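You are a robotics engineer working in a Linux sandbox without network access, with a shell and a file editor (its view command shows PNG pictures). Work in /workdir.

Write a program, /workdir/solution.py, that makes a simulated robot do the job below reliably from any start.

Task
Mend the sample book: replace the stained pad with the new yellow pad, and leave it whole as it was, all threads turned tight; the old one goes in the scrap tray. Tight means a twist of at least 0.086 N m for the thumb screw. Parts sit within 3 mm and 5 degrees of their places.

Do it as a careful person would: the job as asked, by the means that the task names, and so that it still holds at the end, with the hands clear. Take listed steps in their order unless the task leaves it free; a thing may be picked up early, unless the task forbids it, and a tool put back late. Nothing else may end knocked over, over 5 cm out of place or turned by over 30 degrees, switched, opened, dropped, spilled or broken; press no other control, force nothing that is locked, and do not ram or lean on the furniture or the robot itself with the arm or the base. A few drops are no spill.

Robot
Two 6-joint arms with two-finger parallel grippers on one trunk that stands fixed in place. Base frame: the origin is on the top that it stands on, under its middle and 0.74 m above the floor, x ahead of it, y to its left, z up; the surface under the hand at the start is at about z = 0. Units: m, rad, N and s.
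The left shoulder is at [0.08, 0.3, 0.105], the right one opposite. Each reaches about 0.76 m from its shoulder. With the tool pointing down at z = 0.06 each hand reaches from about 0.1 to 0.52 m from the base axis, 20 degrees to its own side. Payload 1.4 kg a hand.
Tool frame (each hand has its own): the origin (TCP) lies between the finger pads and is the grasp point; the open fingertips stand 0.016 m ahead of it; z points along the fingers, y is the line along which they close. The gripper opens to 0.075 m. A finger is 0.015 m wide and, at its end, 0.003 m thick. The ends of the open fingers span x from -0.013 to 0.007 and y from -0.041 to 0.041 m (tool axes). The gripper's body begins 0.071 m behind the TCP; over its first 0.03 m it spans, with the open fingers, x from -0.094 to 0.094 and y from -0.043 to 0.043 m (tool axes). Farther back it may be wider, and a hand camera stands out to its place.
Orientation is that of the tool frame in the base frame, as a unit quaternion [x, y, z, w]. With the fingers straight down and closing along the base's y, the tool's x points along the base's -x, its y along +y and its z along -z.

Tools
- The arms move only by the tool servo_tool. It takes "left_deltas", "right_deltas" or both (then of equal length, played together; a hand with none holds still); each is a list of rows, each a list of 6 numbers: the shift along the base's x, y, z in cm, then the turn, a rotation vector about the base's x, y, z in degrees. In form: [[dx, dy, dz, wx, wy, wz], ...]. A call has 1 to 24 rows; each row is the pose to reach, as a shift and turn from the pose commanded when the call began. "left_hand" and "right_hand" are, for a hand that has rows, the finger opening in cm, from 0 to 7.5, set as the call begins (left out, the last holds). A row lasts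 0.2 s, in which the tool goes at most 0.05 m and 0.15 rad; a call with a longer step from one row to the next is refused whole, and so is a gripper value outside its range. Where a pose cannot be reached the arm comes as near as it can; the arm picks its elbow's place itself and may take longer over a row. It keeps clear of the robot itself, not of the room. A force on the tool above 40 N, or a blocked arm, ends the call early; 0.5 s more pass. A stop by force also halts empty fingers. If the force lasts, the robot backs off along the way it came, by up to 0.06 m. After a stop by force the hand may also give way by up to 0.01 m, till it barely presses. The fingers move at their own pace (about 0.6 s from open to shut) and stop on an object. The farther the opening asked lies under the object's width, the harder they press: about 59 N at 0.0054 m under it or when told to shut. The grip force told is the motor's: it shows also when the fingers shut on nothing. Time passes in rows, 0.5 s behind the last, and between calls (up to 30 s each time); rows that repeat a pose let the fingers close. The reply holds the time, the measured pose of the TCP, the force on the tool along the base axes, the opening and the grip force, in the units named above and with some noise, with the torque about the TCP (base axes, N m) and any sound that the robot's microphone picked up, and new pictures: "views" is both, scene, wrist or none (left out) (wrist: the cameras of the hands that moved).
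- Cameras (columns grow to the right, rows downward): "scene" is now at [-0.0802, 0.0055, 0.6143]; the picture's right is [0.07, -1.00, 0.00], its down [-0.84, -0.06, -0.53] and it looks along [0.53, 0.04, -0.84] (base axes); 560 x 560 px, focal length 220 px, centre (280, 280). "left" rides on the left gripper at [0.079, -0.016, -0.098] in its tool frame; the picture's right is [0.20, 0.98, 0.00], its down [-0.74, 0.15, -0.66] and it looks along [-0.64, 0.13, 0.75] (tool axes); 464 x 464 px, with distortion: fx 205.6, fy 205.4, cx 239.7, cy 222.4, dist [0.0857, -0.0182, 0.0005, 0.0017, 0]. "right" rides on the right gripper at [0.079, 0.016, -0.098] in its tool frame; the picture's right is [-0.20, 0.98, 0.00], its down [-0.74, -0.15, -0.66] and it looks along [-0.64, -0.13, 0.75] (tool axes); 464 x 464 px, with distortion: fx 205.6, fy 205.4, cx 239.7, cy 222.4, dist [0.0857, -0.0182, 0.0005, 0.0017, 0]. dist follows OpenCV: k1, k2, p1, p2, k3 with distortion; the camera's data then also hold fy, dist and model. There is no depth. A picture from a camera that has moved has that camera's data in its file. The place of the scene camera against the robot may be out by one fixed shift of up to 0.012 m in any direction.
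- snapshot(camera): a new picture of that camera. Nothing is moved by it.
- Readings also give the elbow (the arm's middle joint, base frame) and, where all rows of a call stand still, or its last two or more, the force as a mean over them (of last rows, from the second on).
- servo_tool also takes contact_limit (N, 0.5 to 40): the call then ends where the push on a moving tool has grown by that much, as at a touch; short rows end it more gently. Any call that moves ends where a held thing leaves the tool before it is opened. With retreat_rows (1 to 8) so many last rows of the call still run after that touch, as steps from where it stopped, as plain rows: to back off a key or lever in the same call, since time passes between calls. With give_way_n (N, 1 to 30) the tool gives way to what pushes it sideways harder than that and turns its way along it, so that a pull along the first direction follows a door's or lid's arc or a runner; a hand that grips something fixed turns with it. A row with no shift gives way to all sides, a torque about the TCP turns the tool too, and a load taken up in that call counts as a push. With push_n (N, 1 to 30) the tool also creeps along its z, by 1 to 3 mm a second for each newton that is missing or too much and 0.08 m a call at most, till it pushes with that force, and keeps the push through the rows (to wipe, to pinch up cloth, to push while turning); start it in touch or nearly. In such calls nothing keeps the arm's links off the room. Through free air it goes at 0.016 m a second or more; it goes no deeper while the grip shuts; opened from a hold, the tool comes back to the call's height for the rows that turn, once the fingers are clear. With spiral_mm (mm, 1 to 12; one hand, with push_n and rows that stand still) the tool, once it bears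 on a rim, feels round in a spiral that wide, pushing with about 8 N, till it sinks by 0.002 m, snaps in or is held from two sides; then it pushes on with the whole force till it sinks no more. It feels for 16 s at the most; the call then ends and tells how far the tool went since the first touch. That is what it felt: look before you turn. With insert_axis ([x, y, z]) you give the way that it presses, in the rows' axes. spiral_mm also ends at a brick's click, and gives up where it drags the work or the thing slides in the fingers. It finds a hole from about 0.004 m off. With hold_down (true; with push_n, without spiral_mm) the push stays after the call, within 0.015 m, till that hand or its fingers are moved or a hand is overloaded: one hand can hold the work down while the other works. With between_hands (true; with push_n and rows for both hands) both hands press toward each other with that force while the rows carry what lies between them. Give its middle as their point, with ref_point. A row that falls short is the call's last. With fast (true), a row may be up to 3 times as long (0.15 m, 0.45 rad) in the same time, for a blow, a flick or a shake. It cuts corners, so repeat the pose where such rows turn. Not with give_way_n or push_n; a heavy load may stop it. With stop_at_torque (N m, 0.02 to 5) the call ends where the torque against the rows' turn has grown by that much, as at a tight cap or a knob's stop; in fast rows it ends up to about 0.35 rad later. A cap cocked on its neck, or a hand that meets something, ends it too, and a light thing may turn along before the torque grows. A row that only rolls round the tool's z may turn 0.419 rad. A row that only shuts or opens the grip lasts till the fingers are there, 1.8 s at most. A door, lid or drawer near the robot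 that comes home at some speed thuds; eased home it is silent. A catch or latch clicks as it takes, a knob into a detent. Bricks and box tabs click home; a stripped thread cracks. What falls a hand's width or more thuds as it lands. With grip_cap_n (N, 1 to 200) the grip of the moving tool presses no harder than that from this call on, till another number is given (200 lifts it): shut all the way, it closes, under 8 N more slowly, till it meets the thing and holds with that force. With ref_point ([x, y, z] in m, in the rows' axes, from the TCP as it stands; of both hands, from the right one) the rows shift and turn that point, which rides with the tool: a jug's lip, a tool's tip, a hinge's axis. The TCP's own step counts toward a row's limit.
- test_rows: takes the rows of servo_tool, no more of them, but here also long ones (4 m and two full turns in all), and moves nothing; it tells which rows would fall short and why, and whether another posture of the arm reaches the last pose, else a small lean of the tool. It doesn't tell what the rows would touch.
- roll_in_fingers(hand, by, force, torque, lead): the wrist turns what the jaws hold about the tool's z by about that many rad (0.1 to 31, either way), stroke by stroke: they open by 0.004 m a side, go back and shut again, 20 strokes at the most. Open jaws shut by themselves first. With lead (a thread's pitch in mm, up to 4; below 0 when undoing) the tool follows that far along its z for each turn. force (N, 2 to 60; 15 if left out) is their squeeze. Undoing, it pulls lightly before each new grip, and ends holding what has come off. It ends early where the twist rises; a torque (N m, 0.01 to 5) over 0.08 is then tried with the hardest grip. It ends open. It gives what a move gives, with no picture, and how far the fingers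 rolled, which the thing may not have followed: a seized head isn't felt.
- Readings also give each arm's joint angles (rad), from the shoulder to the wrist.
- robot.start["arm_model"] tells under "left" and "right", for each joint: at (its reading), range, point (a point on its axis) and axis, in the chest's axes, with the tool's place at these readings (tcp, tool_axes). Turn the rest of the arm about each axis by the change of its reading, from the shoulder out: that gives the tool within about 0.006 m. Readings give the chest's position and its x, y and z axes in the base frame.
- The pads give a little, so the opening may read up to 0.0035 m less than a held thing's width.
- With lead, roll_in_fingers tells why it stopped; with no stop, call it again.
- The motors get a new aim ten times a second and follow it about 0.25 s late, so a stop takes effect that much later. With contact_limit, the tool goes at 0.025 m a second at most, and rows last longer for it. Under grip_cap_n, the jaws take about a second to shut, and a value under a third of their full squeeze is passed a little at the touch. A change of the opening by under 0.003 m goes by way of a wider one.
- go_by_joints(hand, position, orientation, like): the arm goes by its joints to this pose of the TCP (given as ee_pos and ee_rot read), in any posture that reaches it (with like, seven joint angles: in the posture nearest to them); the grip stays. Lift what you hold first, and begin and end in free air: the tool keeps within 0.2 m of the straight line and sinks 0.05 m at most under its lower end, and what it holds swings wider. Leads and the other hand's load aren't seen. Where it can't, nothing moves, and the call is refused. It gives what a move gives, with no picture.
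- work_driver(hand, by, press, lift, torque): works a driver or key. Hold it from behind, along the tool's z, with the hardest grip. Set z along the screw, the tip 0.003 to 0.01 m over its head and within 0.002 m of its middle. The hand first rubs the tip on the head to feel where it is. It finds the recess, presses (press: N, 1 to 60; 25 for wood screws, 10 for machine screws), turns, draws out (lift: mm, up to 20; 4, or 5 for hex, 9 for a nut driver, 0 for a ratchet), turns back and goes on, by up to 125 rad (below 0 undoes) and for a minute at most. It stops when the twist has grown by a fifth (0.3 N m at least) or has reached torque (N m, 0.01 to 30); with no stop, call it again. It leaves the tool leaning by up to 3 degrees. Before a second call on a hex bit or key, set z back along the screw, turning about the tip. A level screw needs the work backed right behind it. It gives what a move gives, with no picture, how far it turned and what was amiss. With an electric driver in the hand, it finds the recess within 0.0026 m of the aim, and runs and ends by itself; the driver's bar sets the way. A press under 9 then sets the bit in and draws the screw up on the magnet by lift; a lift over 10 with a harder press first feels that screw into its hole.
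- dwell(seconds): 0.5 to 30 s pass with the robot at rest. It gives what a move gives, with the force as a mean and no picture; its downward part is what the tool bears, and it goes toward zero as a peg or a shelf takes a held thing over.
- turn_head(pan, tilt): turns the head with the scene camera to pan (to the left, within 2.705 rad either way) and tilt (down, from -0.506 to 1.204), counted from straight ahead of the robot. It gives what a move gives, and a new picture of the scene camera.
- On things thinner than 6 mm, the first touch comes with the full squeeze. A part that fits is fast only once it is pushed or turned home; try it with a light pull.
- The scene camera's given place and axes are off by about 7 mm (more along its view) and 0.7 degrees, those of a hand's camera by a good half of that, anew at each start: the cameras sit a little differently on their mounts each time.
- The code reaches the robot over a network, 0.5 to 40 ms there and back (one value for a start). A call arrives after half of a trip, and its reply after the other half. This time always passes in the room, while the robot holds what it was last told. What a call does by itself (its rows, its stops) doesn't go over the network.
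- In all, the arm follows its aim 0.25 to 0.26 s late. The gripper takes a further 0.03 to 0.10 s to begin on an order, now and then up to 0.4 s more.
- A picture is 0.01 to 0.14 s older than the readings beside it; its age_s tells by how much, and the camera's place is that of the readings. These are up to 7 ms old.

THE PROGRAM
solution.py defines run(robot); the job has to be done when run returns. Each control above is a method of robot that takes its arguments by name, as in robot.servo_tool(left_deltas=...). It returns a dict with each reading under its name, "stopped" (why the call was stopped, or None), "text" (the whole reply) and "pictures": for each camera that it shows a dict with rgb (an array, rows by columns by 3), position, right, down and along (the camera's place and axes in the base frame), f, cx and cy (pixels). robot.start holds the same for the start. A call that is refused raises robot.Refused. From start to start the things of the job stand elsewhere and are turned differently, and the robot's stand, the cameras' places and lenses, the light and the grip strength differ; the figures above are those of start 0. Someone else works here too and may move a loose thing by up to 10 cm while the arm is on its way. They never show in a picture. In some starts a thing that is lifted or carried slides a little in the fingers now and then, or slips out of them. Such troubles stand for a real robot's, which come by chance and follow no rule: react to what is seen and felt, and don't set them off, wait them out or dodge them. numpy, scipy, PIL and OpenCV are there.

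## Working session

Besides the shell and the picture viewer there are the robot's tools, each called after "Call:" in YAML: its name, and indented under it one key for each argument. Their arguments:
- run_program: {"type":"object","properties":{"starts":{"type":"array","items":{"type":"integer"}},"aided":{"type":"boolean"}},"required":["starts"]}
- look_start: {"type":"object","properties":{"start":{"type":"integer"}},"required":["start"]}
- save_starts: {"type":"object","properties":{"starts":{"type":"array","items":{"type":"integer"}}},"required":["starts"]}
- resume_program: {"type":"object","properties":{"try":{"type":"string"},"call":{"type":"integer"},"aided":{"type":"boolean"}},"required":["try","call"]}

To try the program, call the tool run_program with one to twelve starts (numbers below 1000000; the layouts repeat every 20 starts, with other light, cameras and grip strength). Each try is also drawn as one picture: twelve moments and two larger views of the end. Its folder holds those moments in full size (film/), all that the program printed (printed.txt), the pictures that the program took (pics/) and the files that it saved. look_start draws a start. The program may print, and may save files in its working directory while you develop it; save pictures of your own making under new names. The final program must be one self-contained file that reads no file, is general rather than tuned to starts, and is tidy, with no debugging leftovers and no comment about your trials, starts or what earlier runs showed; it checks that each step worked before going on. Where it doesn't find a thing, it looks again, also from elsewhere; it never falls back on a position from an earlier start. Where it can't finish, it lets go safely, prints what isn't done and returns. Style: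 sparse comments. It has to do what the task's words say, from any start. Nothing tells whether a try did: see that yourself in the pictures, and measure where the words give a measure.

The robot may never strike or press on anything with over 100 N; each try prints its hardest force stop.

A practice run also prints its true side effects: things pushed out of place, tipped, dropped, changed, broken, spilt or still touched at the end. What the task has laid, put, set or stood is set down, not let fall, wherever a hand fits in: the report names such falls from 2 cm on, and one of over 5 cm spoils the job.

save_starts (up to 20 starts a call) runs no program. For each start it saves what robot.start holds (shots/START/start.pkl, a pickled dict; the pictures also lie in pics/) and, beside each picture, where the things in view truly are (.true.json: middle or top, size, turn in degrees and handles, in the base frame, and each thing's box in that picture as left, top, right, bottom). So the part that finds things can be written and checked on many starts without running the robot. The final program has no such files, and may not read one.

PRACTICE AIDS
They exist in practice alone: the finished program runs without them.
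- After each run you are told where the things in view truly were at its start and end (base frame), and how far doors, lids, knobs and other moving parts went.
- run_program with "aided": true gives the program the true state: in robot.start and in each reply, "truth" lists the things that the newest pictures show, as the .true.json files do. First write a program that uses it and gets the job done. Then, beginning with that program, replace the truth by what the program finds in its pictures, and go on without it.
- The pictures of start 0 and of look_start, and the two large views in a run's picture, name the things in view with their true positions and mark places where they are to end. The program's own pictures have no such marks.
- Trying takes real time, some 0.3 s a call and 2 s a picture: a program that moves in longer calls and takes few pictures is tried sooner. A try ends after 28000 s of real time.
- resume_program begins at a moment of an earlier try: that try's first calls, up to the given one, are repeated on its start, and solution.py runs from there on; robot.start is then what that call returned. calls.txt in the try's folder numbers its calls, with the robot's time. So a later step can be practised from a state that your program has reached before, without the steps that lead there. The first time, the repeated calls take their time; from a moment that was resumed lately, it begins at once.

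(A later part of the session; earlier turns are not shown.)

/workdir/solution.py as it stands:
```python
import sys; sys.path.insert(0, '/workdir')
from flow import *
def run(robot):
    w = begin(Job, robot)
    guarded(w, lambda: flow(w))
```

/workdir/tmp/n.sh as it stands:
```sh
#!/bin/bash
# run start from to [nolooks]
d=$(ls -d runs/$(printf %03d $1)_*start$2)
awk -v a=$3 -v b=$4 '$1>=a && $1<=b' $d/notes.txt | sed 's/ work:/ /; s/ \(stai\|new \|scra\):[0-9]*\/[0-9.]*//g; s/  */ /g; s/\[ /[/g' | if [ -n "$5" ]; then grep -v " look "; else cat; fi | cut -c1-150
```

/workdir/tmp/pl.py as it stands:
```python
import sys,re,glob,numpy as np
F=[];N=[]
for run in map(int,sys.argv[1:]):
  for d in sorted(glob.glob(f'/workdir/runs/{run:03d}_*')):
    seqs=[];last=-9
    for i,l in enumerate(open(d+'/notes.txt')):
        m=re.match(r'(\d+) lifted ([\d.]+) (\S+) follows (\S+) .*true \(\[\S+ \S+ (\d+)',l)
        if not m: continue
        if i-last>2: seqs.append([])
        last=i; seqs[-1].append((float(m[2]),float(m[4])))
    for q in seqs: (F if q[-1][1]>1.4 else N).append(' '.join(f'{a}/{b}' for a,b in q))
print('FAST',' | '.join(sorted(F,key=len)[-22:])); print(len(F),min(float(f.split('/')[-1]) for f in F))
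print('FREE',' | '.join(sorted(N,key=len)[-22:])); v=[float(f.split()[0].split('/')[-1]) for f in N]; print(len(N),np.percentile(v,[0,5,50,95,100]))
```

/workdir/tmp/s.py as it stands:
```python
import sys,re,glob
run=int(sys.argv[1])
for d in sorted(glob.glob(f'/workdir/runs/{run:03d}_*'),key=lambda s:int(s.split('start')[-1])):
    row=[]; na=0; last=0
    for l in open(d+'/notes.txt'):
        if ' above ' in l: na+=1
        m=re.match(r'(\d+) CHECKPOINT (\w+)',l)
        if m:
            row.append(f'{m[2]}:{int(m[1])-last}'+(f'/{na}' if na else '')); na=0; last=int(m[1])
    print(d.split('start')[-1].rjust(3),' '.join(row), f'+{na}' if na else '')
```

Call:
run_program:
  starts: [101,116,202,206,208,210,212,214,217,219,225,235]
  aided: true

```text
start 101: the program ran to its end; ended at 1435 s after 941 calls; force stops 0; side effects: none; picture: runs/030_start101/film.png
truly, at the start (base frame, m): blue pad middle [0.332, 0.023, 0.02], turned -90.0 degrees; green pad middle [0.332, 0.023, 0.029], turned -90.0 degrees; yellow pad middle [0.272, 0.248, 0.025], turned -90.0 degrees; titled cover middle [0.332, 0.023, 0.045], turned -90.0 degrees; thumb screw middle [0.347, 0.078, 0.049], turned -90.0 degrees; thumb screw middle [0.347, -0.032, 0.049], turned -90.0 degrees; stained pad middle [0.332, 0.023, 0.038], turned -90.0 degrees; scrap tray top [0.277, -0.202, 0.016], turned -90.0 degrees; scrap tray middle [0.277, -0.202, 0.023], turned -90.0 degrees; grey work board middle [0.357, 0.023, 0.012], turned -90.0 degrees; back cover middle [0.332, 0.023, 0.029], turned -90.0 degrees; leaflet middle [0.634, 0.02, 0.133], turned -87.0 degrees; blue paste cloth middle [0.282, -0.62, 0.027], its own corners [[0.344, -0.62, 0.015], [0.302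, -0.696, 0.006], [0.351, -0.654, 0.006], [0.242, -0.529, 0.001]], 20% lying open; rag tray middle [0.387, -0.632, 0.007], turned -90.0 degrees; yellow duster middle [0.514, -0.643, 0.024], its own corners [[0.421, -0.615, 0.007], [0.455, -0.665, 0.006], [0.565, -0.721, 0.006], [0.52, -0.542, 0.016]], 25% lying open
truly, at the end (base frame, m): blue pad middle [0.331, 0.023, 0.02], turned -91.0 degrees; green pad middle [0.332, 0.023, 0.029], turned -91.0 degrees; yellow pad middle [0.332, 0.024, 0.038], turned -90.0 degrees; titled cover middle [0.332, 0.023, 0.045], turned -90.0 degrees; thumb screw middle [0.348, 0.078, 0.049], turned 12.0 degrees; thumb screw middle [0.347, -0.032, 0.049], turned 13.0 degrees; stained pad middle [0.28, -0.203, 0.021], turned -90.0 degrees; scrap tray top [0.277, -0.202, 0.016], turned -90.0 degrees; scrap tray middle [0.277, -0.202, 0.023], turned -90.0 degrees; blue paste cloth middle [0.282, -0.62, 0.027], its own corners [[0.344, -0.62, 0.015], [0.302, -0.696, 0.006], [0.351, -0.654, 0.006], [0.242, -0.529, 0.001]], 20% lying open; rag tray middle [0.387, -0.632, 0.007], turned -90.0 degrees; back cover middle [0.332, 0.023, 0.029], turned -90.0 degrees; grey work board middle [0.357, 0.023, 0.012], turned -90.0 degrees; yellow duster middle [0.514, -0.643, 0.024], its own corners [[0.421, -0.615, 0.007], [0.455, -0.665, 0.006], [0.565, -0.721, 0.006], [0.52, -0.542, 0.016]], 25% lying open

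start 116: the program ran to its end; ended at 1085 s after 677 calls; force stops 0; side effects: none; picture: runs/030_start116/film.png
truly, at the start (base frame, m): blue pad middle [0.332, -0.027, 0.02], turned -90.0 degrees; green pad middle [0.332, -0.027, 0.029], turned -90.0 degrees; yellow pad middle [0.272, 0.198, 0.025], turned -90.0 degrees; titled cover middle [0.332, -0.027, 0.045], turned -90.0 degrees; thumb screw middle [0.347, 0.028, 0.049], turned -90.0 degrees; thumb screw middle [0.347, -0.082, 0.049], turned -90.0 degrees; stained pad middle [0.332, -0.027, 0.038], turned -90.0 degrees; scrap tray top [0.277, -0.252, 0.016], turned -90.0 degrees; scrap tray middle [0.277, -0.252, 0.023], turned -90.0 degrees; grey work board middle [0.357, -0.027, 0.012], turned -90.0 degrees; back cover middle [0.332, -0.027, 0.029], turned -90.0 degrees; leaflet middle [0.638, -0.052, 0.133], turned -93.0 degrees; blue paste cloth middle [0.282, -0.67, 0.027], its own corners [[0.344, -0.67, 0.015], [0.302, -0.746, 0.006], [0.351, -0.704, 0.006], [0.242, -0.579, 0.001]], 20% lying open; rag tray middle [0.387, -0.682, 0.007], turned -90.0 degrees; yellow duster middle [0.514, -0.693, 0.024], its own corners [[0.421, -0.665, 0.007], [0.455, -0.715, 0.006], [0.565, -0.771, 0.006], [0.52, -0.592, 0.016]], 25% lying open
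truly, at the end (base frame, m): blue pad middle [0.333, -0.027, 0.02], turned -90.0 degrees; green pad middle [0.333, -0.027, 0.029], turned -90.0 degrees; yellow pad middle [0.333, -0.026, 0.038], turned -90.0 degrees; titled cover middle [0.332, -0.026, 0.045], turned -91.0 degrees; thumb screw middle [0.347, 0.028, 0.049], turned 17.0 degrees; thumb screw middle [0.347, -0.082, 0.049], turned 11.0 degrees; stained pad middle [0.279, -0.252, 0.021], turned -90.0 degrees; scrap tray top [0.277, -0.252, 0.016], turned -90.0 degrees; scrap tray middle [0.277, -0.252, 0.023], turned -90.0 degrees; blue paste cloth middle [0.282, -0.67, 0.027], its own corners [[0.344, -0.67, 0.015], [0.302, -0.746, 0.006], [0.351, -0.704, 0.006], [0.242, -0.579, 0.001]], 20% lying open; back cover middle [0.332, -0.026, 0.029], turned -90.0 degrees; rag tray middle [0.387, -0.682, 0.007], turned -90.0 degrees; grey work board middle [0.357, -0.027, 0.012], turned -90.0 degrees; yellow duster middle [0.514, -0.693, 0.024], its own corners [[0.421, -0.665, 0.007], [0.455, -0.715, 0.006], [0.565, -0.771, 0.006], [0.52, -0.592, 0.016]], 25% lying open

start 202: the program ran to its end; ended at 1561 s after 982 calls; force stops 0; side effects: none; picture: runs/030_start202/film.png
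truly, at the start (base frame, m): blue pad middle [0.332, 0.023, 0.02], turned -90.0 degrees; green pad middle [0.332, 0.023, 0.029], turned -90.0 degrees; yellow pad middle [0.272, 0.248, 0.025], turned -90.0 degrees; titled cover middle [0.332, 0.023, 0.045], turned -90.0 degrees; thumb screw middle [0.347, 0.078, 0.049], turned -90.0 degrees; thumb screw middle [0.347, -0.032, 0.049], turned -90.0 degrees; stained pad middle [0.332, 0.023, 0.038], turned -90.0 degrees; scrap tray top [0.277, -0.202, 0.016], turned -90.0 degrees; scrap tray middle [0.277, -0.202, 0.023], turned -90.0 degrees; grey work board middle [0.357, 0.023, 0.012], turned -90.0 degrees; leaflet middle [0.637, 0.113, 0.133], turned -87.0 degrees; back cover middle [0.332, 0.023, 0.029], turned -90.0 degrees; blue paste cloth middle [0.282, -0.62, 0.027], its own corners [[0.344, -0.62, 0.015], [0.302, -0.696, 0.006], [0.351, -0.654, 0.006], [0.242, -0.529, 0.001]], 20% lying open; rag tray middle [0.387, -0.632, 0.007], turned -90.0 degrees; yellow duster middle [0.514, -0.643, 0.024], its own corners [[0.421, -0.615, 0.007], [0.455, -0.665, 0.006], [0.565, -0.721, 0.006], [0.52, -0.542, 0.016]], 25% lying open
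truly, at the end (base frame, m): blue pad middle [0.333, 0.023, 0.02], turned -90.0 degrees; green pad middle [0.333, 0.023, 0.029], turned -90.0 degrees; yellow pad middle [0.332, 0.023, 0.038], turned -91.0 degrees; titled cover middle [0.333, 0.023, 0.045], turned -91.0 degrees; thumb screw middle [0.348, 0.078, 0.049], turned -173.0 degrees; thumb screw middle [0.347, -0.032, 0.049], turned 4.0 degrees; stained pad middle [0.279, -0.203, 0.021], turned -89.0 degrees; scrap tray top [0.277, -0.202, 0.016], turned -90.0 degrees; scrap tray middle [0.277, -0.202, 0.023], turned -90.0 degrees; blue paste cloth middle [0.282, -0.62, 0.027], its own corners [[0.344, -0.62, 0.015], [0.302, -0.696, 0.006], [0.351, -0.654, 0.006], [0.242, -0.529, 0.001]], 20% lying open; rag tray middle [0.387, -0.632, 0.007], turned -90.0 degrees; back cover middle [0.332, 0.023, 0.029], turned -90.0 degrees; grey work board middle [0.357, 0.023, 0.012], turned -90.0 degrees; yellow duster middle [0.514, -0.643, 0.024], its own corners [[0.421, -0.615, 0.007], [0.455, -0.665, 0.006], [0.565, -0.721, 0.006], [0.52, -0.542, 0.016]], 25% lying open; leaflet middle [0.637, 0.113, 0.133], turned -87.0 degrees
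Trouble: the left thumb screw slipped out of the fingers.
Trouble: the left thumb screw slipped out of the fingers.

start 206: the program ran to its end; ended at 1032 s after 649 calls; force stops 0; side effects: none; picture: runs/030_start206/film.png
truly, at the start (base frame, m): blue pad middle [0.332, 0.073, 0.02], turned -90.0 degrees; green pad middle [0.332, 0.073, 0.029], turned -90.0 degrees; yellow pad middle [0.272, 0.298, 0.025], turned -90.0 degrees; titled cover middle [0.332, 0.073, 0.045], turned -90.0 degrees; thumb screw middle [0.347, 0.128, 0.049], turned -90.0 degrees; thumb screw middle [0.347, 0.018, 0.049], turned -90.0 degrees; stained pad middle [0.332, 0.073, 0.038], turned -90.0 degrees; scrap tray top [0.277, -0.152, 0.016], turned -90.0 degrees; scrap tray middle [0.277, -0.152, 0.023], turned -90.0 degrees; grey work board middle [0.357, 0.073, 0.012], turned -90.0 degrees; back cover middle [0.332, 0.073, 0.029], turned -90.0 degrees; leaflet middle [0.645, 0.097, 0.133], turned -89.0 degrees; rag tray middle [0.387, -0.582, 0.007], turned -90.0 degrees; blue paste cloth middle [0.282, -0.57, 0.027], its own corners [[0.344, -0.57, 0.015], [0.302, -0.646, 0.006], [0.351, -0.604, 0.006], [0.242, -0.479, 0.001]], 20% lying open; yellow duster middle [0.514, -0.593, 0.024], its own corners [[0.421, -0.565, 0.007], [0.455, -0.615, 0.006], [0.565, -0.671, 0.006], [0.52, -0.492, 0.016]], 25% lying open
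truly, at the end (base frame, m): blue pad middle [0.332, 0.073, 0.02], turned -90.0 degrees; green pad middle [0.332, 0.073, 0.029], turned -90.0 degrees; yellow pad middle [0.331, 0.074, 0.038], turned -90.0 degrees; titled cover middle [0.331, 0.074, 0.045], turned -91.0 degrees; thumb screw middle [0.347, 0.128, 0.049], turned 8.0 degrees; thumb screw middle [0.346, 0.018, 0.049], turned 7.0 degrees; stained pad middle [0.276, -0.149, 0.021], turned -90.0 degrees; scrap tray top [0.277, -0.152, 0.016], turned -90.0 degrees; scrap tray middle [0.277, -0.152, 0.023], turned -90.0 degrees; blue paste cloth middle [0.282, -0.57, 0.027], its own corners [[0.344, -0.57, 0.015], [0.302, -0.646, 0.006], [0.351, -0.604, 0.006], [0.242, -0.479, 0.001]], 20% lying open; rag tray middle [0.387, -0.582, 0.007], turned -90.0 degrees; back cover middle [0.332, 0.073, 0.029], turned -90.0 degrees; grey work board middle [0.357, 0.073, 0.012], turned -90.0 degrees; yellow duster middle [0.514, -0.593, 0.024], its own corners [[0.421, -0.565, 0.007], [0.455, -0.615, 0.006], [0.565, -0.671, 0.006], [0.52, -0.492, 0.016]], 25% lying open

start 208: the program ran to its end; ended at 1237 s after 793 calls; force stops 0; side effects: none; picture: runs/030_start208/film.png
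truly, at the start (base frame, m): blue pad middle [0.332, 0.023, 0.02], turned -90.0 degrees; green pad middle [0.332, 0.023, 0.029], turned -90.0 degrees; yellow pad middle [0.272, 0.248, 0.025], turned -90.0 degrees; titled cover middle [0.332, 0.023, 0.045], turned -90.0 degrees; thumb screw middle [0.347, 0.078, 0.049], turned -90.0 degrees; thumb screw middle [0.347, -0.032, 0.049], turned -90.0 degrees; stained pad middle [0.332, 0.023, 0.038], turned -90.0 degrees; scrap tray top [0.277, -0.202, 0.016], turned -90.0 degrees; scrap tray middle [0.277, -0.202, 0.023], turned -90.0 degrees; grey work board middle [0.357, 0.023, 0.012], turned -90.0 degrees; back cover middle [0.332, 0.023, 0.029], turned -90.0 degrees; blue paste cloth middle [0.282, -0.62, 0.027], its own corners [[0.344, -0.62, 0.015], [0.302, -0.696, 0.006], [0.351, -0.654, 0.006], [0.242, -0.529, 0.001]], 20% lying open; rag tray middle [0.387, -0.632, 0.007], turned -90.0 degrees; leaflet middle [0.648, -0.016, 0.133], turned -91.0 degrees; yellow duster middle [0.514, -0.643, 0.024], its own corners [[0.421, -0.615, 0.007], [0.455, -0.665, 0.006], [0.565, -0.721, 0.006], [0.52, -0.542, 0.016]], 25% lying open
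truly, at the end (base frame, m): blue pad middle [0.332, 0.023, 0.02], turned -90.0 degrees; green pad middle [0.332, 0.023, 0.029], turned -90.0 degrees; yellow pad middle [0.332, 0.024, 0.038], turned -90.0 degrees; titled cover middle [0.332, 0.024, 0.045], turned -90.0 degrees; thumb screw middle [0.347, 0.078, 0.049], turned 7.0 degrees; thumb screw middle [0.347, -0.032, 0.049], turned -19.0 degrees; stained pad middle [0.279, -0.201, 0.021], turned -90.0 degrees; scrap tray top [0.277, -0.202, 0.016], turned -90.0 degrees; scrap tray middle [0.277, -0.202, 0.023], turned -90.0 degrees; blue paste cloth middle [0.282, -0.62, 0.027], its own corners [[0.344, -0.62, 0.015], [0.302, -0.696, 0.006], [0.351, -0.654, 0.006], [0.242, -0.529, 0.001]], 20% lying open; rag tray middle [0.387, -0.632, 0.007], turned -90.0 degrees; back cover middle [0.332, 0.023, 0.029], turned -90.0 degrees; grey work board middle [0.357, 0.023, 0.012], turned -90.0 degrees; yellow duster middle [0.514, -0.643, 0.024], its own corners [[0.421, -0.615, 0.007], [0.455, -0.665, 0.006], [0.565, -0.721, 0.006], [0.52, -0.542, 0.016]], 25% lying open
Trouble: the new pad slipped out of the fingers.
Trouble: the right thumb screw slipped out of the fingers.

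start 210: the program ran to its end; ended at 1069 s after 648 calls; force stops 0; side effects: none; picture: runs/030_start210/film.png
truly, at the start (base frame, m): blue pad middle [0.332, -0.027, 0.02], turned -90.0 degrees; green pad middle [0.332, -0.027, 0.029], turned -90.0 degrees; yellow pad middle [0.272, 0.198, 0.025], turned -90.0 degrees; titled cover middle [0.332, -0.027, 0.045], turned -90.0 degrees; thumb screw middle [0.347, 0.028, 0.049], turned -90.0 degrees; thumb screw middle [0.347, -0.082, 0.049], turned -90.0 degrees; stained pad middle [0.332, -0.027, 0.038], turned -90.0 degrees; scrap tray top [0.277, -0.252, 0.016], turned -90.0 degrees; scrap tray middle [0.277, -0.252, 0.023], turned -90.0 degrees; grey work board middle [0.357, -0.027, 0.012], turned -90.0 degrees; back cover middle [0.332, -0.027, 0.029], turned -90.0 degrees; leaflet middle [0.634, -0.1, 0.133], turned -93.0 degrees; blue paste cloth middle [0.282, -0.67, 0.027], its own corners [[0.344, -0.67, 0.015], [0.302, -0.746, 0.006], [0.351, -0.704, 0.006], [0.242, -0.579, 0.001]], 20% lying open; rag tray middle [0.387, -0.682, 0.007], turned -90.0 degrees; yellow duster middle [0.514, -0.693, 0.024], its own corners [[0.421, -0.665, 0.007], [0.455, -0.715, 0.006], [0.565, -0.771, 0.006], [0.52, -0.592, 0.016]], 25% lying open
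truly, at the end (base frame, m): blue pad middle [0.332, -0.028, 0.02], turned -91.0 degrees; green pad middle [0.332, -0.028, 0.029], turned -91.0 degrees; yellow pad middle [0.332, -0.028, 0.038], turned -91.0 degrees; titled cover middle [0.332, -0.027, 0.045], turned -90.0 degrees; thumb screw middle [0.347, 0.027, 0.049], turned 16.0 degrees; thumb screw middle [0.347, -0.083, 0.049], turned 10.0 degrees; stained pad middle [0.278, -0.253, 0.021], turned -90.0 degrees; scrap tray top [0.277, -0.252, 0.016], turned -90.0 degrees; scrap tray middle [0.277, -0.252, 0.023], turned -90.0 degrees; blue paste cloth middle [0.282, -0.67, 0.027], its own corners [[0.344, -0.67, 0.015], [0.302, -0.746, 0.006], [0.351, -0.704, 0.006], [0.242, -0.579, 0.001]], 20% lying open; back cover middle [0.332, -0.027, 0.029], turned -90.0 degrees; grey work board middle [0.357, -0.027, 0.012], turned -90.0 degrees; rag tray middle [0.387, -0.682, 0.007], turned -90.0 degrees; yellow duster middle [0.514, -0.693, 0.024], its own corners [[0.421, -0.665, 0.007], [0.455, -0.715, 0.006], [0.565, -0.771, 0.006], [0.52, -0.592, 0.016]], 25% lying open; leaflet middle [0.634, -0.1, 0.133], turned -93.0 degrees

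start 212: the program ran to its end; ended at 1512 s after 936 calls; force stops 0; side effects: none; picture: runs/030_start212/film.png
truly, at the start (base frame, m): blue pad middle [0.332, 0.023, 0.02], turned -90.0 degrees; green pad middle [0.332, 0.023, 0.029], turned -90.0 degrees; yellow pad middle [0.272, 0.248, 0.025], turned -90.0 degrees; titled cover middle [0.332, 0.023, 0.045], turned -90.0 degrees; thumb screw middle [0.347, 0.078, 0.049], turned -90.0 degrees; thumb screw middle [0.347, -0.032, 0.049], turned -90.0 degrees; stained pad middle [0.332, 0.023, 0.038], turned -90.0 degrees; scrap tray top [0.277, -0.202, 0.016], turned -90.0 degrees; scrap tray middle [0.277, -0.202, 0.023], turned -90.0 degrees; grey work board middle [0.357, 0.023, 0.012], turned -90.0 degrees; back cover middle [0.332, 0.023, 0.029], turned -90.0 degrees; leaflet middle [0.627, 0.059, 0.133], turned -90.0 degrees; blue paste cloth middle [0.282, -0.62, 0.027], its own corners [[0.344, -0.62, 0.015], [0.302, -0.696, 0.006], [0.351, -0.654, 0.006], [0.242, -0.529, 0.001]], 20% lying open; rag tray middle [0.387, -0.632, 0.007], turned -90.0 degrees; yellow duster middle [0.514, -0.643, 0.024], its own corners [[0.421, -0.615, 0.007], [0.455, -0.665, 0.006], [0.565, -0.721, 0.006], [0.52, -0.542, 0.016]], 25% lying open
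truly, at the end (base frame, m): blue pad middle [0.332, 0.023, 0.02], turned -90.0 degrees; green pad middle [0.332, 0.023, 0.029], turned -90.0 degrees; yellow pad middle [0.331, 0.024, 0.038], turned -90.0 degrees; titled cover middle [0.332, 0.024, 0.045], turned -91.0 degrees; thumb screw middle [0.347, 0.078, 0.049], turned 6.0 degrees; thumb screw middle [0.347, -0.032, 0.049], turned 5.0 degrees; stained pad middle [0.276, -0.204, 0.021], turned -90.0 degrees; scrap tray top [0.277, -0.202, 0.016], turned -90.0 degrees; scrap tray middle [0.277, -0.202, 0.023], turned -90.0 degrees; blue paste cloth middle [0.282, -0.62, 0.027], its own corners [[0.344, -0.62, 0.015], [0.302, -0.696, 0.006], [0.351, -0.654, 0.006], [0.242, -0.529, 0.001]], 20% lying open; rag tray middle [0.387, -0.632, 0.007], turned -90.0 degrees; back cover middle [0.332, 0.023, 0.029], turned -90.0 degrees; grey work board middle [0.357, 0.023, 0.012], turned -90.0 degrees; yellow duster middle [0.514, -0.643, 0.024], its own corners [[0.421, -0.615, 0.007], [0.455, -0.665, 0.006], [0.565, -0.721, 0.006], [0.52, -0.542, 0.016]], 25% lying open
Trouble: the cover slipped out of the fingers.
Trouble: the right thumb screw slipped out of the fingers.

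start 214: the program ran to its end; ended at 1272 s after 802 calls; force stops 0; side effects: none; picture: runs/030_start214/film.png
truly, at the start (base frame, m): blue pad middle [0.332, 0.023, 0.02], turned -90.0 degrees; green pad middle [0.332, 0.023, 0.029], turned -90.0 degrees; yellow pad middle [0.272, 0.248, 0.025], turned -90.0 degrees; titled cover middle [0.332, 0.023, 0.045], turned -90.0 degrees; thumb screw middle [0.347, 0.078, 0.049], turned -90.0 degrees; thumb screw middle [0.347, -0.032, 0.049], turned -90.0 degrees; stained pad middle [0.332, 0.023, 0.038], turned -90.0 degrees; scrap tray top [0.277, -0.202, 0.016], turned -90.0 degrees; scrap tray middle [0.277, -0.202, 0.023], turned -90.0 degrees; grey work board middle [0.357, 0.023, 0.012], turned -90.0 degrees; back cover middle [0.332, 0.023, 0.029], turned -90.0 degrees; leaflet middle [0.63, 0.017, 0.133], turned -92.0 degrees; blue paste cloth middle [0.282, -0.62, 0.027], its own corners [[0.344, -0.62, 0.015], [0.302, -0.696, 0.006], [0.351, -0.654, 0.006], [0.242, -0.529, 0.001]], 20% lying open; rag tray middle [0.387, -0.632, 0.007], turned -90.0 degrees; yellow duster middle [0.514, -0.643, 0.024], its own corners [[0.421, -0.615, 0.007], [0.455, -0.665, 0.006], [0.565, -0.721, 0.006], [0.52, -0.542, 0.016]], 25% lying open
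truly, at the end (base frame, m): blue pad middle [0.332, 0.024, 0.02], turned -90.0 degrees; green pad middle [0.333, 0.024, 0.029], turned -90.0 degrees; yellow pad middle [0.332, 0.024, 0.038], turned -91.0 degrees; titled cover middle [0.332, 0.024, 0.045], turned -91.0 degrees; thumb screw middle [0.347, 0.078, 0.049], turned 10.0 degrees; thumb screw middle [0.347, -0.032, 0.049], turned 16.0 degrees; stained pad middle [0.279, -0.203, 0.021], turned -90.0 degrees; scrap tray top [0.277, -0.202, 0.016], turned -90.0 degrees; scrap tray middle [0.277, -0.202, 0.023], turned -90.0 degrees; blue paste cloth middle [0.282, -0.62, 0.027], its own corners [[0.344, -0.62, 0.015], [0.302, -0.696, 0.006], [0.351, -0.654, 0.006], [0.242, -0.529, 0.001]], 20% lying open; rag tray middle [0.387, -0.632, 0.007], turned -90.0 degrees; back cover middle [0.332, 0.023, 0.029], turned -90.0 degrees; grey work board middle [0.357, 0.023, 0.012], turned -90.0 degrees; yellow duster middle [0.514, -0.643, 0.024], its own corners [[0.421, -0.615, 0.007], [0.455, -0.665, 0.006], [0.565, -0.721, 0.006], [0.52, -0.542, 0.016]], 25% lying open
Trouble: the stained pad does not lie where it was put.
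Trouble: the new pad slipped out of the fingers.

start 217: the program ran to its end; ended at 1150 s after 732 calls; force stops 0; side effects: none; picture: runs/030_start217/film.png
truly, at the start (base frame, m): blue pad middle [0.332, 0.023, 0.02], turned -90.0 degrees; green pad middle [0.332, 0.023, 0.029], turned -90.0 degrees; yellow pad middle [0.272, 0.248, 0.025], turned -90.0 degrees; titled cover middle [0.332, 0.023, 0.045], turned -90.0 degrees; thumb screw middle [0.347, 0.078, 0.049], turned -90.0 degrees; thumb screw middle [0.347, -0.032, 0.049], turned -90.0 degrees; stained pad middle [0.332, 0.023, 0.038], turned -90.0 degrees; scrap tray top [0.277, -0.202, 0.016], turned -90.0 degrees; scrap tray middle [0.277, -0.202, 0.023], turned -90.0 degrees; grey work board middle [0.357, 0.023, 0.012], turned -90.0 degrees; back cover middle [0.332, 0.023, 0.029], turned -90.0 degrees; blue paste cloth middle [0.282, -0.62, 0.027], its own corners [[0.344, -0.62, 0.015], [0.302, -0.696, 0.006], [0.351, -0.654, 0.006], [0.242, -0.529, 0.001]], 20% lying open; rag tray middle [0.387, -0.632, 0.007], turned -90.0 degrees; leaflet middle [0.637, 0.005, 0.133], turned -91.0 degrees; yellow duster middle [0.514, -0.643, 0.024], its own corners [[0.421, -0.615, 0.007], [0.455, -0.665, 0.006], [0.565, -0.721, 0.006], [0.52, -0.542, 0.016]], 25% lying open
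truly, at the end (base frame, m): blue pad middle [0.332, 0.023, 0.02], turned -90.0 degrees; green pad middle [0.332, 0.023, 0.029], turned -90.0 degrees; yellow pad middle [0.332, 0.024, 0.038], turned -90.0 degrees; titled cover middle [0.332, 0.024, 0.045], turned -90.0 degrees; thumb screw middle [0.347, 0.078, 0.049], turned 5.0 degrees; thumb screw middle [0.347, -0.032, 0.049], turned -30.0 degrees; stained pad middle [0.278, -0.203, 0.021], turned -90.0 degrees; scrap tray top [0.277, -0.202, 0.016], turned -90.0 degrees; scrap tray middle [0.277, -0.202, 0.023], turned -90.0 degrees; blue paste cloth middle [0.282, -0.62, 0.027], its own corners [[0.344, -0.62, 0.015], [0.302, -0.696, 0.006], [0.351, -0.654, 0.006], [0.242, -0.529, 0.001]], 20% lying open; rag tray middle [0.387, -0.632, 0.007], turned -90.0 degrees; back cover middle [0.332, 0.024, 0.029], turned -90.0 degrees; grey work board middle [0.357, 0.023, 0.012], turned -90.0 degrees; yellow duster middle [0.514, -0.643, 0.024], its own corners [[0.421, -0.615, 0.007], [0.455, -0.665, 0.006], [0.565, -0.721, 0.006], [0.52, -0.542, 0.016]], 25% lying open
Trouble: the new pad slipped out of the fingers.

start 219: the program ran to its end; ended at 1088 s after 675 calls; force stops 0; side effects: none; picture: runs/030_start219/film.png
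truly, at the start (base frame, m): blue pad middle [0.332, 0.073, 0.02], turned -90.0 degrees; green pad middle [0.332, 0.073, 0.029], turned -90.0 degrees; yellow pad middle [0.272, 0.298, 0.025], turned -90.0 degrees; titled cover middle [0.332, 0.073, 0.045], turned -90.0 degrees; thumb screw middle [0.347, 0.128, 0.049], turned -90.0 degrees; thumb screw middle [0.347, 0.018, 0.049], turned -90.0 degrees; stained pad middle [0.332, 0.073, 0.038], turned -90.0 degrees; scrap tray top [0.277, -0.152, 0.016], turned -90.0 degrees; scrap tray middle [0.277, -0.152, 0.023], turned -90.0 degrees; grey work board middle [0.357, 0.073, 0.012], turned -90.0 degrees; back cover middle [0.332, 0.073, 0.029], turned -90.0 degrees; rag tray middle [0.387, -0.582, 0.007], turned -90.0 degrees; blue paste cloth middle [0.282, -0.57, 0.027], its own corners [[0.344, -0.57, 0.015], [0.302, -0.646, 0.006], [0.351, -0.604, 0.006], [0.242, -0.479, 0.001]], 20% lying open; leaflet middle [0.635, 0.062, 0.133], turned -86.0 degrees; yellow duster middle [0.514, -0.593, 0.024], its own corners [[0.421, -0.565, 0.007], [0.455, -0.615, 0.006], [0.565, -0.671, 0.006], [0.52, -0.492, 0.016]], 25% lying open
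truly, at the end (base frame, m): blue pad middle [0.332, 0.073, 0.02], turned -90.0 degrees; green pad middle [0.332, 0.073, 0.029], turned -90.0 degrees; titled cover middle [0.332, 0.074, 0.045], turned -90.0 degrees; thumb screw middle [0.347, 0.128, 0.049], turned 10.0 degrees; thumb screw middle [0.346, 0.018, 0.049], turned 2.0 degrees; stained pad middle [0.276, -0.152, 0.021], turned -90.0 degrees; scrap tray top [0.277, -0.152, 0.016], turned -90.0 degrees; scrap tray middle [0.277, -0.152, 0.023], turned -90.0 degrees; blue paste cloth middle [0.282, -0.57, 0.027], its own corners [[0.344, -0.57, 0.015], [0.302, -0.646, 0.006], [0.351, -0.604, 0.006], [0.242, -0.479, 0.001]], 20% lying open; rag tray middle [0.387, -0.582, 0.007], turned -90.0 degrees; back cover middle [0.332, 0.073, 0.029], turned -90.0 degrees; grey work board middle [0.357, 0.073, 0.012], turned -90.0 degrees; yellow duster middle [0.514, -0.593, 0.024], its own corners [[0.421, -0.565, 0.007], [0.455, -0.615, 0.006], [0.565, -0.671, 0.006], [0.52, -0.492, 0.016]], 25% lying open

start 225: the program ran to its end; ended at 1053 s after 640 calls; force stops 0; side effects: none; picture: runs/030_start225/film.png
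truly, at the start (base frame, m): blue pad middle [0.282, 0.123, 0.02], turned -90.0 degrees; green pad middle [0.282, 0.123, 0.029], turned -90.0 degrees; yellow pad middle [0.222, 0.348, 0.025], turned -90.0 degrees; titled cover middle [0.282, 0.123, 0.045], turned -90.0 degrees; thumb screw middle [0.297, 0.178, 0.049], turned -90.0 degrees; thumb screw middle [0.297, 0.068, 0.049], turned -90.0 degrees; stained pad middle [0.282, 0.123, 0.038], turned -90.0 degrees; scrap tray top [0.227, -0.102, 0.016], turned -90.0 degrees; grey work board middle [0.307, 0.123, 0.012], turned -90.0 degrees; back cover middle [0.282, 0.123, 0.029], turned -90.0 degrees; leaflet middle [0.592, 0.131, 0.133], turned -92.0 degrees; rag tray middle [0.337, -0.532, 0.007], turned -90.0 degrees; scrap tray middle [0.227, -0.102, 0.023], turned -90.0 degrees; yellow duster middle [0.464, -0.543, 0.024], its own corners [[0.371, -0.515, 0.007], [0.405, -0.565, 0.006], [0.515, -0.621, 0.006], [0.47, -0.442, 0.016]], 25% lying open
truly, at the end (base frame, m): blue pad middle [0.282, 0.123, 0.02], turned -90.0 degrees; green pad middle [0.282, 0.123, 0.029], turned -90.0 degrees; yellow pad middle [0.282, 0.124, 0.038], turned -90.0 degrees; titled cover middle [0.283, 0.124, 0.045], turned -90.0 degrees; thumb screw middle [0.297, 0.178, 0.049], turned 20.0 degrees; thumb screw middle [0.297, 0.068, 0.049], turned 15.0 degrees; stained pad middle [0.227, -0.099, 0.021], turned -89.0 degrees; scrap tray top [0.227, -0.102, 0.016], turned -90.0 degrees; blue paste cloth middle [0.232, -0.52, 0.027], its own corners [[0.294, -0.52, 0.015], [0.252, -0.596, 0.006], [0.301, -0.554, 0.006], [0.192, -0.429, 0.001]], 20% lying open; rag tray middle [0.337, -0.532, 0.007], turned -90.0 degrees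; back cover middle [0.282, 0.123, 0.029], turned -90.0 degrees; grey work board middle [0.307, 0.123, 0.012], turned -90.0 degrees; scrap tray middle [0.227, -0.102, 0.023], turned -90.0 degrees; yellow duster middle [0.464, -0.543, 0.024], its own corners [[0.371, -0.515, 0.007], [0.405, -0.565, 0.006], [0.515, -0.621, 0.006], [0.47, -0.442, 0.016]], 25% lying open; leaflet middle [0.592, 0.131, 0.133], turned -92.0 degrees

start 235: the program ran to its end; ended at 1061 s after 672 calls; force stops 0; side effects: none; picture: runs/030_start235/film.png
truly, at the start (base frame, m): blue pad middle [0.282, 0.023, 0.02], turned -90.0 degrees; green pad middle [0.282, 0.023, 0.029], turned -90.0 degrees; yellow pad middle [0.222, 0.248, 0.025], turned -90.0 degrees; titled cover middle [0.282, 0.023, 0.045], turned -90.0 degrees; thumb screw middle [0.297, 0.078, 0.049], turned -90.0 degrees; thumb screw middle [0.297, -0.032, 0.049], turned -90.0 degrees; stained pad middle [0.282, 0.023, 0.038], turned -90.0 degrees; scrap tray top [0.227, -0.202, 0.016], turned -90.0 degrees; scrap tray middle [0.227, -0.202, 0.023], turned -90.0 degrees; grey work board middle [0.307, 0.023, 0.012], turned -90.0 degrees; back cover middle [0.282, 0.023, 0.029], turned -90.0 degrees; leaflet middle [0.581, 0.028, 0.133], turned -93.0 degrees; rag tray middle [0.337, -0.632, 0.007], turned -90.0 degrees; yellow duster middle [0.464, -0.643, 0.024], its own corners [[0.371, -0.615, 0.007], [0.405, -0.665, 0.006], [0.515, -0.721, 0.006], [0.47, -0.542, 0.016]], 25% lying open; blue paste cloth middle [0.232, -0.62, 0.027], its own corners [[0.294, -0.62, 0.015], [0.252, -0.696, 0.006], [0.301, -0.654, 0.006], [0.192, -0.529, 0.001]], 20% lying open
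truly, at the end (base frame, m): blue pad middle [0.282, 0.023, 0.02], turned -90.0 degrees; green pad middle [0.282, 0.023, 0.029], turned -90.0 degrees; yellow pad middle [0.283, 0.024, 0.038], turned -90.0 degrees; titled cover middle [0.283, 0.024, 0.045], turned -91.0 degrees; thumb screw middle [0.298, 0.078, 0.049], turned 16.0 degrees; thumb screw middle [0.297, -0.032, 0.049], turned 5.0 degrees; stained pad middle [0.228, -0.203, 0.021], turned -90.0 degrees; scrap tray top [0.227, -0.202, 0.016], turned -90.0 degrees; scrap tray middle [0.227, -0.202, 0.023], turned -90.0 degrees; blue paste cloth middle [0.232, -0.62, 0.027], its own corners [[0.294, -0.62, 0.015], [0.252, -0.696, 0.006], [0.301, -0.654, 0.006], [0.192, -0.529, 0.001]], 20% lying open; rag tray middle [0.337, -0.632, 0.007], turned -90.0 degrees; back cover middle [0.282, 0.023, 0.029], turned -90.0 degrees; grey work board middle [0.307, 0.023, 0.012], turned -90.0 degrees; yellow duster middle [0.464, -0.643, 0.024], its own corners [[0.371, -0.615, 0.007], [0.405, -0.665, 0.006], [0.515, -0.721, 0.006], [0.47, -0.542, 0.016]], 25% lying open
```

```bash
cd /workdir; python build.py solution.py; python tmp/s.py 30; grep " stacked " runs/030_start219/notes.txt | cut -c1-120; python tmp/sc.py 30; python tmp/pl.py 30
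```

```text
1801 lines []
101 board:0 begunr:8 begun:10 parkedl:115/1 parkedr:122/1 cover:36 old:44 overn:20 stacked:28/1 overc:25 covered:25/1 overl:25 inl:24/1 tightl:81 overr:61 overr:187/5 inr:41/1 tightr:86 
116 board:0 begunr:8 begun:9 parkedl:108/1 parkedr:112/1 cover:33 old:46 overn:22 stacked:20/1 overc:23 covered:18/1 overl:20 inl:36/1 tightl:80 overr:29 inr:32/1 tightr:78 
202 board:1 begunr:8 begun:10 parkedl:240/1 parkedr:135/1 cover:33 old:41 overn:20 stacked:71/3 overc:23 covered:31/1 overl:26 inl:31/1 tightl:77 overr:32 inr:109/3 tightr:90 
206 board:0 begunr:8 begun:10 parkedl:104/1 parkedr:102/1 cover:32 old:37 overn:20 stacked:18/1 overc:23 covered:19/1 overl:22 inl:32/1 tightl:78 overr:27 inr:29/1 tightr:85 
208 board:0 begunr:8 begun:10 parkedl:107/1 parkedr:102/1 cover:28 old:49 overn:53 stacked:69/4 overc:26 covered:18/1 overl:21 inl:24/1 tightl:89 overr:72 inr:27/1 tightr:86 
210 board:3 begunr:8 begun:9 parkedl:101/1 parkedr:115/1 cover:33 old:51 overn:22 stacked:17/1 overc:25 covered:17/1 overl:21 inl:24/1 tightl:75 overr:20 inr:23/1 tightr:81 
212 board:0 begunr:8 begun:10 parkedl:105/1 parkedr:116/1 cover:36 old:48 overn:23 stacked:24/1 overc:59 covered:12/1 overl:23 inl:25/1 tightl:84 overr:67 overr:165/5 inr:39/1 tightr:89 
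214 board:0 begunr:8 begun:10 parkedl:102/1 parkedr:110/1 cover:33 old:48 overn:62 stacked:18/1 overc:24 covered:16/1 overl:22 inl:27/1 tightl:84 overr:70 inr:65/1 tightr:100 
217 board:0 begunr:8 begun:9 parkedl:112/1 parkedr:111/1 cover:31 old:45 overn:52 stacked:14/1 overc:23 covered:46/1 overl:19 inl:28/1 tightl:78 overr:39 inr:25/1 tightr:89 
219 board:0 begunr:8 begun:10 parkedl:108/1 parkedr:111/1 cover:33 old:38 overn:20 stacked:28/1 overc:24 covered:24/1 overl:26 inl:22/1 tightl:79 overr:18 inr:31/1 tightr:91 
225 board:0 begunr:9 begun:10 parkedl:100/1 parkedr:102/1 cover:31 old:36 overn:20 stacked:22/1 overc:25 covered:18/1 overl:26 inl:30/1 tightl:77 overr:28 inr:24/1 tightr:78 
235 board:0 begunr:8 begun:10 parkedl:104/1 parkedr:115/1 cover:36 old:47 overn:22 stacked:20/1 overc:23 covered:21/1 overl:27 inl:24/1 tightl:77 overr:25 inr:29/1 tightr:80 
356 stacked 0.64 [ 0.13  0.92 -1.06 -1.24  0.09 -0.46] true ([-1, 0, 39], 0.0, 0)
356 CHECKPOINT stacked t=595
404 stacked 0.72 [-0.52  0.6   0.34  0.23  0.45 -0.13] true ([-1, 0, 45], 0.0, 0)
30 101 ll -0.1 -0.5  0.2 g-0.9,24.4 in | rr -2.4 -0.0  1.8 g-2.0,22.8 RIM | rr -0.5 -0.2  0.3 g 0.5,22.0 in
30 116 ll -0.1 -0.3 -0.3 g 0.3,21.5 in | rr -0.2  0.1  0.3 g-0.2,20.9 in
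30 202 ll -0.5 -0.6  0.2 g-2.0,20.7 in | rr -2.0 -0.1  1.9 g-2.4,22.4 RIM
30 206 ll -0.9 -0.6  0.2 g-1.3,21.3 in | rl  0.3 -0.2  0.4 g 1.1,21.8 in
30 208 ll -0.4 -0.2 -0.1 g-2.6,20.9 in | rl -1.2 -0.0  0.4 g-1.2,21.7 in
30 210 ll -0.4 -0.3  0.1 g-0.6,21.9 in | rr -0.3  0.1  0.4 g-0.5,20.1 in
30 212 ll -0.5 -0.7  0.2 g 0.6,21.7 in | rr  2.6  0.0 -3.6 g 2.8,22.8 RIM | rr -0.3  0.1  0.1 g-0.0,20.9 in
30 214 ll -0.2  0.0  0.5 g-0.4,22.0 in | rr -1.5 -0.1  1.2 g-1.7,26.8 in
30 217 ll -0.3 -0.4  0.4 g-3.4,22.1 in | rl -0.6  0.2  0.8 g-0.4,21.8 in
30 219 ll -0.5 -0.6  0.6 g-0.9,20.5 in | rl -0.4 -0.2  0.6 g 0.0,21.1 in
30 225 ll -0.5 -0.2  0.1 g-1.4,21.7 in | rl  0.5 -0.3 -0.3 g-1.8,22.5 in
30 235 ll -0.3 -0.3  0.1 g-2.0,21.2 in | rl -0.5 -0.3  0.3 g-0.2,21.5 in
30.0 [-0.43 -0.21  0.28  0.88] [0.86 0.24 0.93 0.32]
FAST 3.9/2.6 | 2.8/1.8 | 3.4/3.0 | 3.8/2.3 | 3.2/2.2 | 3.3/2.1 | 4.2/3.4 | 4.4/3.3 | 3.3/2.7 | 3.1/2.2 | 4.3/3.4 | 3.6/2.4 | 2.8/2.3 | 3.6/2.8 | 3.4/2.5 | 3.5/2.9 | 3.3/2.5 | 3.1/2.2 | 3.5/3.0 | 1.1/0.9 2.5/2.0 | 2.3/1.2 3.7/2.9 | 2.0/1.3 4.3/2.9
24 1.8
FREE 3.9/0.1 | 4.2/0.2 | 3.9/0.1 | 3.7/0.1 | 4.4/0.1 | 3.9/0.6 | 3.7/-0.1 | 5.9/-0.1 | 4.4/-0.1 | 3.5/-0.0 | 4.8/-0.1 | 4.8/-0.3 | 3.3/-0.3 | 4.0/-0.1 | 4.1/-0.1 | 4.0/-0.1 | 4.5/-0.5 | 3.4/-0.0 | 3.9/-0.1 | 3.6/-0.2 | 3.9/-0.3 | 4.5/-0.1
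34 [-0.5   -0.3    0.05   0.335  0.6  ]
```

```bash
cd /workdir; tmp/n.sh 30 101 560 660 | cut -c1-135; tmp/n.sh 30 101 660 860 x
```

```text
563 look l [15.7 57.3 87.5] jump [-0.1 -0.1 0.3 0. -0.1 0.1] book [-0.1 0.7 -0. -0. ] w0 0.71 334/0.72 book:52/0.87 cove:146/0.86 left:
563 tight [15.06 54.99 47.42 -0.06 0.08 -0. ] true ([15, 55, 49], 102.0, 0)
563 CHECKPOINT tightl t=887
566 look l [-0.2 2.2 92.9] jump [-0.4 0.3 -0.2 0.1 0. 0.1] book [-0.1 0.9 0. -0.1] w0 0.89 357/0.90 book:15/0.87 cove:263/0.86 left:44/
566 book [-0.13 0.89 0.01 0.15 -0.04 -0.13] true ([0, 0, 29], 0.0, 0)
567 look l [-0.2 2.2 92.9] jump [-0. 0. 0. -0. -0. 0.] book [-0.2 0.8 -0. -0.1] w0 0.89 355/0.90 book:15/0.73 cove:262/0.84 left:42/0.5
569 look l [2.6 -53.3 92.9] jump [0.4 0.6 -0.6 0.1 0. 0.1] book [-0.2 0.7 -0. -0.1] w1 0.96 357/0.97 cove:290/0.89 righ:36/0.56
569 bore -55 None [-0.19 0.71 -0. 0. -0. -0.14] true ([0, 0, 29], 0.0, 0)
577 look r [111.4 -25. 56.7] jump [1.1 -1. -0.7 0.2 0.2 -0.1] book [-0.2 0.7 0. -0.1] w0 0.81 400/0.82 book:33/0.00 cove:50/0.66 righ:3
577 shows 0.55 779/935 [0. 0. 0. 0. 0. 0.] true ([110, -23, 27], 154.0, 0)
579 look r [110.7 -25.1 42.8] jump [0.2 -0. -0.3 0. 0. -0. ] book [-0.3 0.7 0. -0.2] w0 0.81 399/0.82 book:32/0.00 cove:41/0.83 righ:37
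584 look r [109.5 -21. 45.1] jump [-1. 1.6 -0. 0. -0. 0.3] book [-0.3 0.7 0. -0.1] w0 0.86 404/0.87 book:30/0.00 cove:45/0.82 righ:39/0
597 look r [113.7 -21. 53.4] jump [1. -0.9 0.2 0. -0.1 -0.2] book [-0.3 0.7 0. -0.1] w0 0.83 383/0.84 book:35/0.00 cove:67/0.76 righ:34
610 look r [109.9 -21.9 41.7] jump [-1. 1. -0.5 -0.1 0. 0.2] book [-0.2 0.7 0. -0.1] w0 0.82 392/0.83 book:34/0.00 cove:54/0.83 righ:36
620 look r [111.5 -22.8 46.8] jump [0.7 -0.1 0.3 0.2 -0.1 -0.1] book [-0.2 0.7 -0. -0.1] w0 0.79 386/0.80 book:33/0.00 cove:69/0.87 rig
620 gripped [109.64 -22.25 24. -0. 0. 0.02] true ([110, -23, 29], 155.0, 2)
624 CHECKPOINT overr t=964
625 look r [17.1 -58.1 82.4] jump [-0.2 -1. 0.2 -0.2 0.1 -0. ] book [-0.2 0.7 -0. -0.1] w1 0.82 436/0.83 book:47/0.47 cove:90/0.53 left
629 look r [16.3 -54.4 82.3] jump [-1. 1.1 0.1 0.1 0.1 0.2] book [-0.2 0.7 -0. -0.1] w2 0.80 451/0.81 book:48/0.33 cove:93/0.55 left:18
639 look r [18.5 -56.1 81.6] jump [1. -0.9 0.1 0. -0.1 -0.3] book [-0.2 0.7 -0. -0.1] w0 0.81 438/0.82 book:47/0.43 cove:74/0.64 left:1
642 look r [17.4 -55.1 81.4] jump [-0.2 0.1 0.1 -0.1 -0.1 0.1] book [-0.2 0.6 -0. -0.1] w2 0.80 454/0.81 book:49/0.37 cove:78/0.63 left
642 above [0.69 0.74 7.47 0.05 0.35 -0.11] true ([17, -55, 63], 153.0, 0)
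643 pressed [0.39 -0.14 -0.2 -1.18 1.3 -0.12] true ([17, -55, 56], 153.0, 2)
644 look r [17.3 -55.4 74.4] jump [-0.2 0.1 0.7 0.1 -0. -0. ] book [-0.1 0.6 -0. -0.2] w0 0.76 451/0.77 book:50/0.42 cove:45/0.96 left:
644 down [0.17 0.11 0.46 -1.05 1.27 -0.08] true ([17, -55, 56], 153.0, 2)
646 look r [15.4 -57.5 74.3] jump [0. -1. -0.6 -0.1 0.1 0.1] book [-0.1 0.6 -0. -0.1] w0 0.78 414/0.79 book:60/0.10 cove:157/0.98 left:
646 turned [2.42 -0.8 0.46 1.28 1.62 -99.22] true ([16, -57, 56], 53.0, 2)
647 look r [15.1 -57.2 74.4] jump [-0.3 0.4 0.1 -0. -0. -0.3] book [-0.5 0.4 0.3 -0.2] w2 0.78 421/0.77 book:60/0.00 cove:159/0.97 left
653 look r [16.9 -55.8 80. ] jump [-1. 1.1 -0.3 -0. 0. 0.2] book [-0.4 0.4 0.2 -0.2] w0 0.79 442/0.78 book:62/0.00 cove:159/0.97 left:2
653 lifted 5.9 0.6 follows -0.1 [19.1 -53.86 57.41 2.78 1.66 -101.38] true ([18, -55, 62], 53.0, 3)
655 look r [16.9 -55.9 81.6] jump [0. -0.1 0. 0. -0. 0. ] book [-0.1 0.7 -0. -0.1] w0 0.80 436/0.80 book:61/0.00 cove:160/0.96 left:28/
687 above [0.73 0.47 8.17 -0.12 0.74 -0.71] true ([17, -55, 64], 152.0, 1)
688 pressed [-0.13 -0.45 -0.09 -1.12 1.6 -0.69] true ([17, -56, 56], 152.0, 2)
689 down [0.37 -0.42 0.42 -1.02 1.51 -0.7 ] true ([17, -56, 56], 152.0, 2)
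691 turned [3.38 -1.07 0.39 1.58 1.25 -99.69] true ([17, -57, 56], 53.0, 2)
695 lifted 3.5 0.5 follows 0.0 [19.67 -54.54 54.68 2.28 1.23 -101.66] true ([18, -55, 59], 53.0, 2)
709 above [-0.05 1.3 7.08 -0.25 0.33 -0.12] true ([17, -54, 63], 153.0, 0)
710 pressed [-0.3 0.72 -0.28 -1.37 1.24 -0.13] true ([16, -55, 56], 153.0, 2)
711 down [-0.1 0.77 0.46 -1.3 1.2 -0.06] true ([16, -55, 56], 153.0, 2)
713 turned [3.41 -0.26 0.39 1.01 1.52 -99.22] true ([17, -56, 56], 54.0, 2)
716 lifted 4.4 0.5 follows -0.1 [18.65 -54.81 55.63 1.66 1.54 -101.32] true ([17, -56, 60], 53.0, 2)
748 above [0.52 1.01 8.14 -0.16 0.09 0.14] true ([17, -54, 64], 153.0, 0)
749 pressed [-0.07 -0.15 -0.2 -1.12 0.95 0.07] true ([17, -55, 56], 153.0, 1)
750 down [0.36 -0.01 0.56 -1.03 0.86 0.17] true ([17, -55, 56], 153.0, 1)
752 turned [3.32 -0.76 0.4 1.09 1.13 -99.02] true ([17, -57, 56], 54.0, 1)
757 lifted 4.3 0.5 follows 0.2 [20.09 -54.05 55.63 1.97 1.13 -101.19] true ([19, -55, 60], 54.0, 2)
769 above [0.86 0.56 12.69 -0.01 0.46 -0.02] true ([112, -24, 41], 158.0, 0)
770 pressed [-0.84 -0.59 -2.34 -1.12 1.87 -0.01] true ([111, -25, 27], 158.0, 2)
771 down [-0.68 -0.41 -1.67 -1.05 1.81 -0.01] true ([111, -25, 27], 158.0, 2)
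776 shows 0.68 753/850 [0. 0. 0. 0. 0. 0.] true ([111, -25, 27], 158.0, 0)
776 parked [0.16 -0.09 -1.7 -0.41 0.35 0.08] true ([111, -25, 27], 158.0, 0)
783 book [-0.2 0.74 -0.13 0.07 0.12 -0.05] true ([0, 0, 29], 0.0, 0)
786 bore -55 None [-0.13 0.7 -0. 0. 0. -0.04] true ([0, 0, 29], 0.0, 0)
794 shows 0.56 771/896 [0. 0. 0. 0. 0. 0.] true ([111, -25, 27], 158.0, 0)
808 gripped [110.97 -24.5 24. -0. -0. -0.05] true ([111, -25, 27], 158.0, 0)
811 CHECKPOINT overr t=1243
833 above [-0.4 0.24 7.97 0.14 0.09 0.27] true ([15, -54, 62], 153.0, 0)
834 pressed [-0.43 -0.38 -0.78 -1.07 1. 0.26] true ([15, -55, 54], 153.0, 0)
835 down [-0.62 -0.49 -0.29 -1.08 0.98 0.38] true ([15, -55, 54], 153.0, 0)
837 turned [-0.67 -0.53 -0.55 1.02 1.78 -98.5 ] true ([15, -55, 53], 55.0, 0)
849 lifted 2.8 0.5 follows 2.1 [15.51 -55.91 52.92 1.67 1.65 -104.05] true ([16, -55, 56], 55.0, 1)
852 CHECKPOINT inr t=1281
856 twist 0.06 [14.96 -55.01 50.65 0. 0. 0. ] true ([16, -55, 53], 234.0, 0)
```

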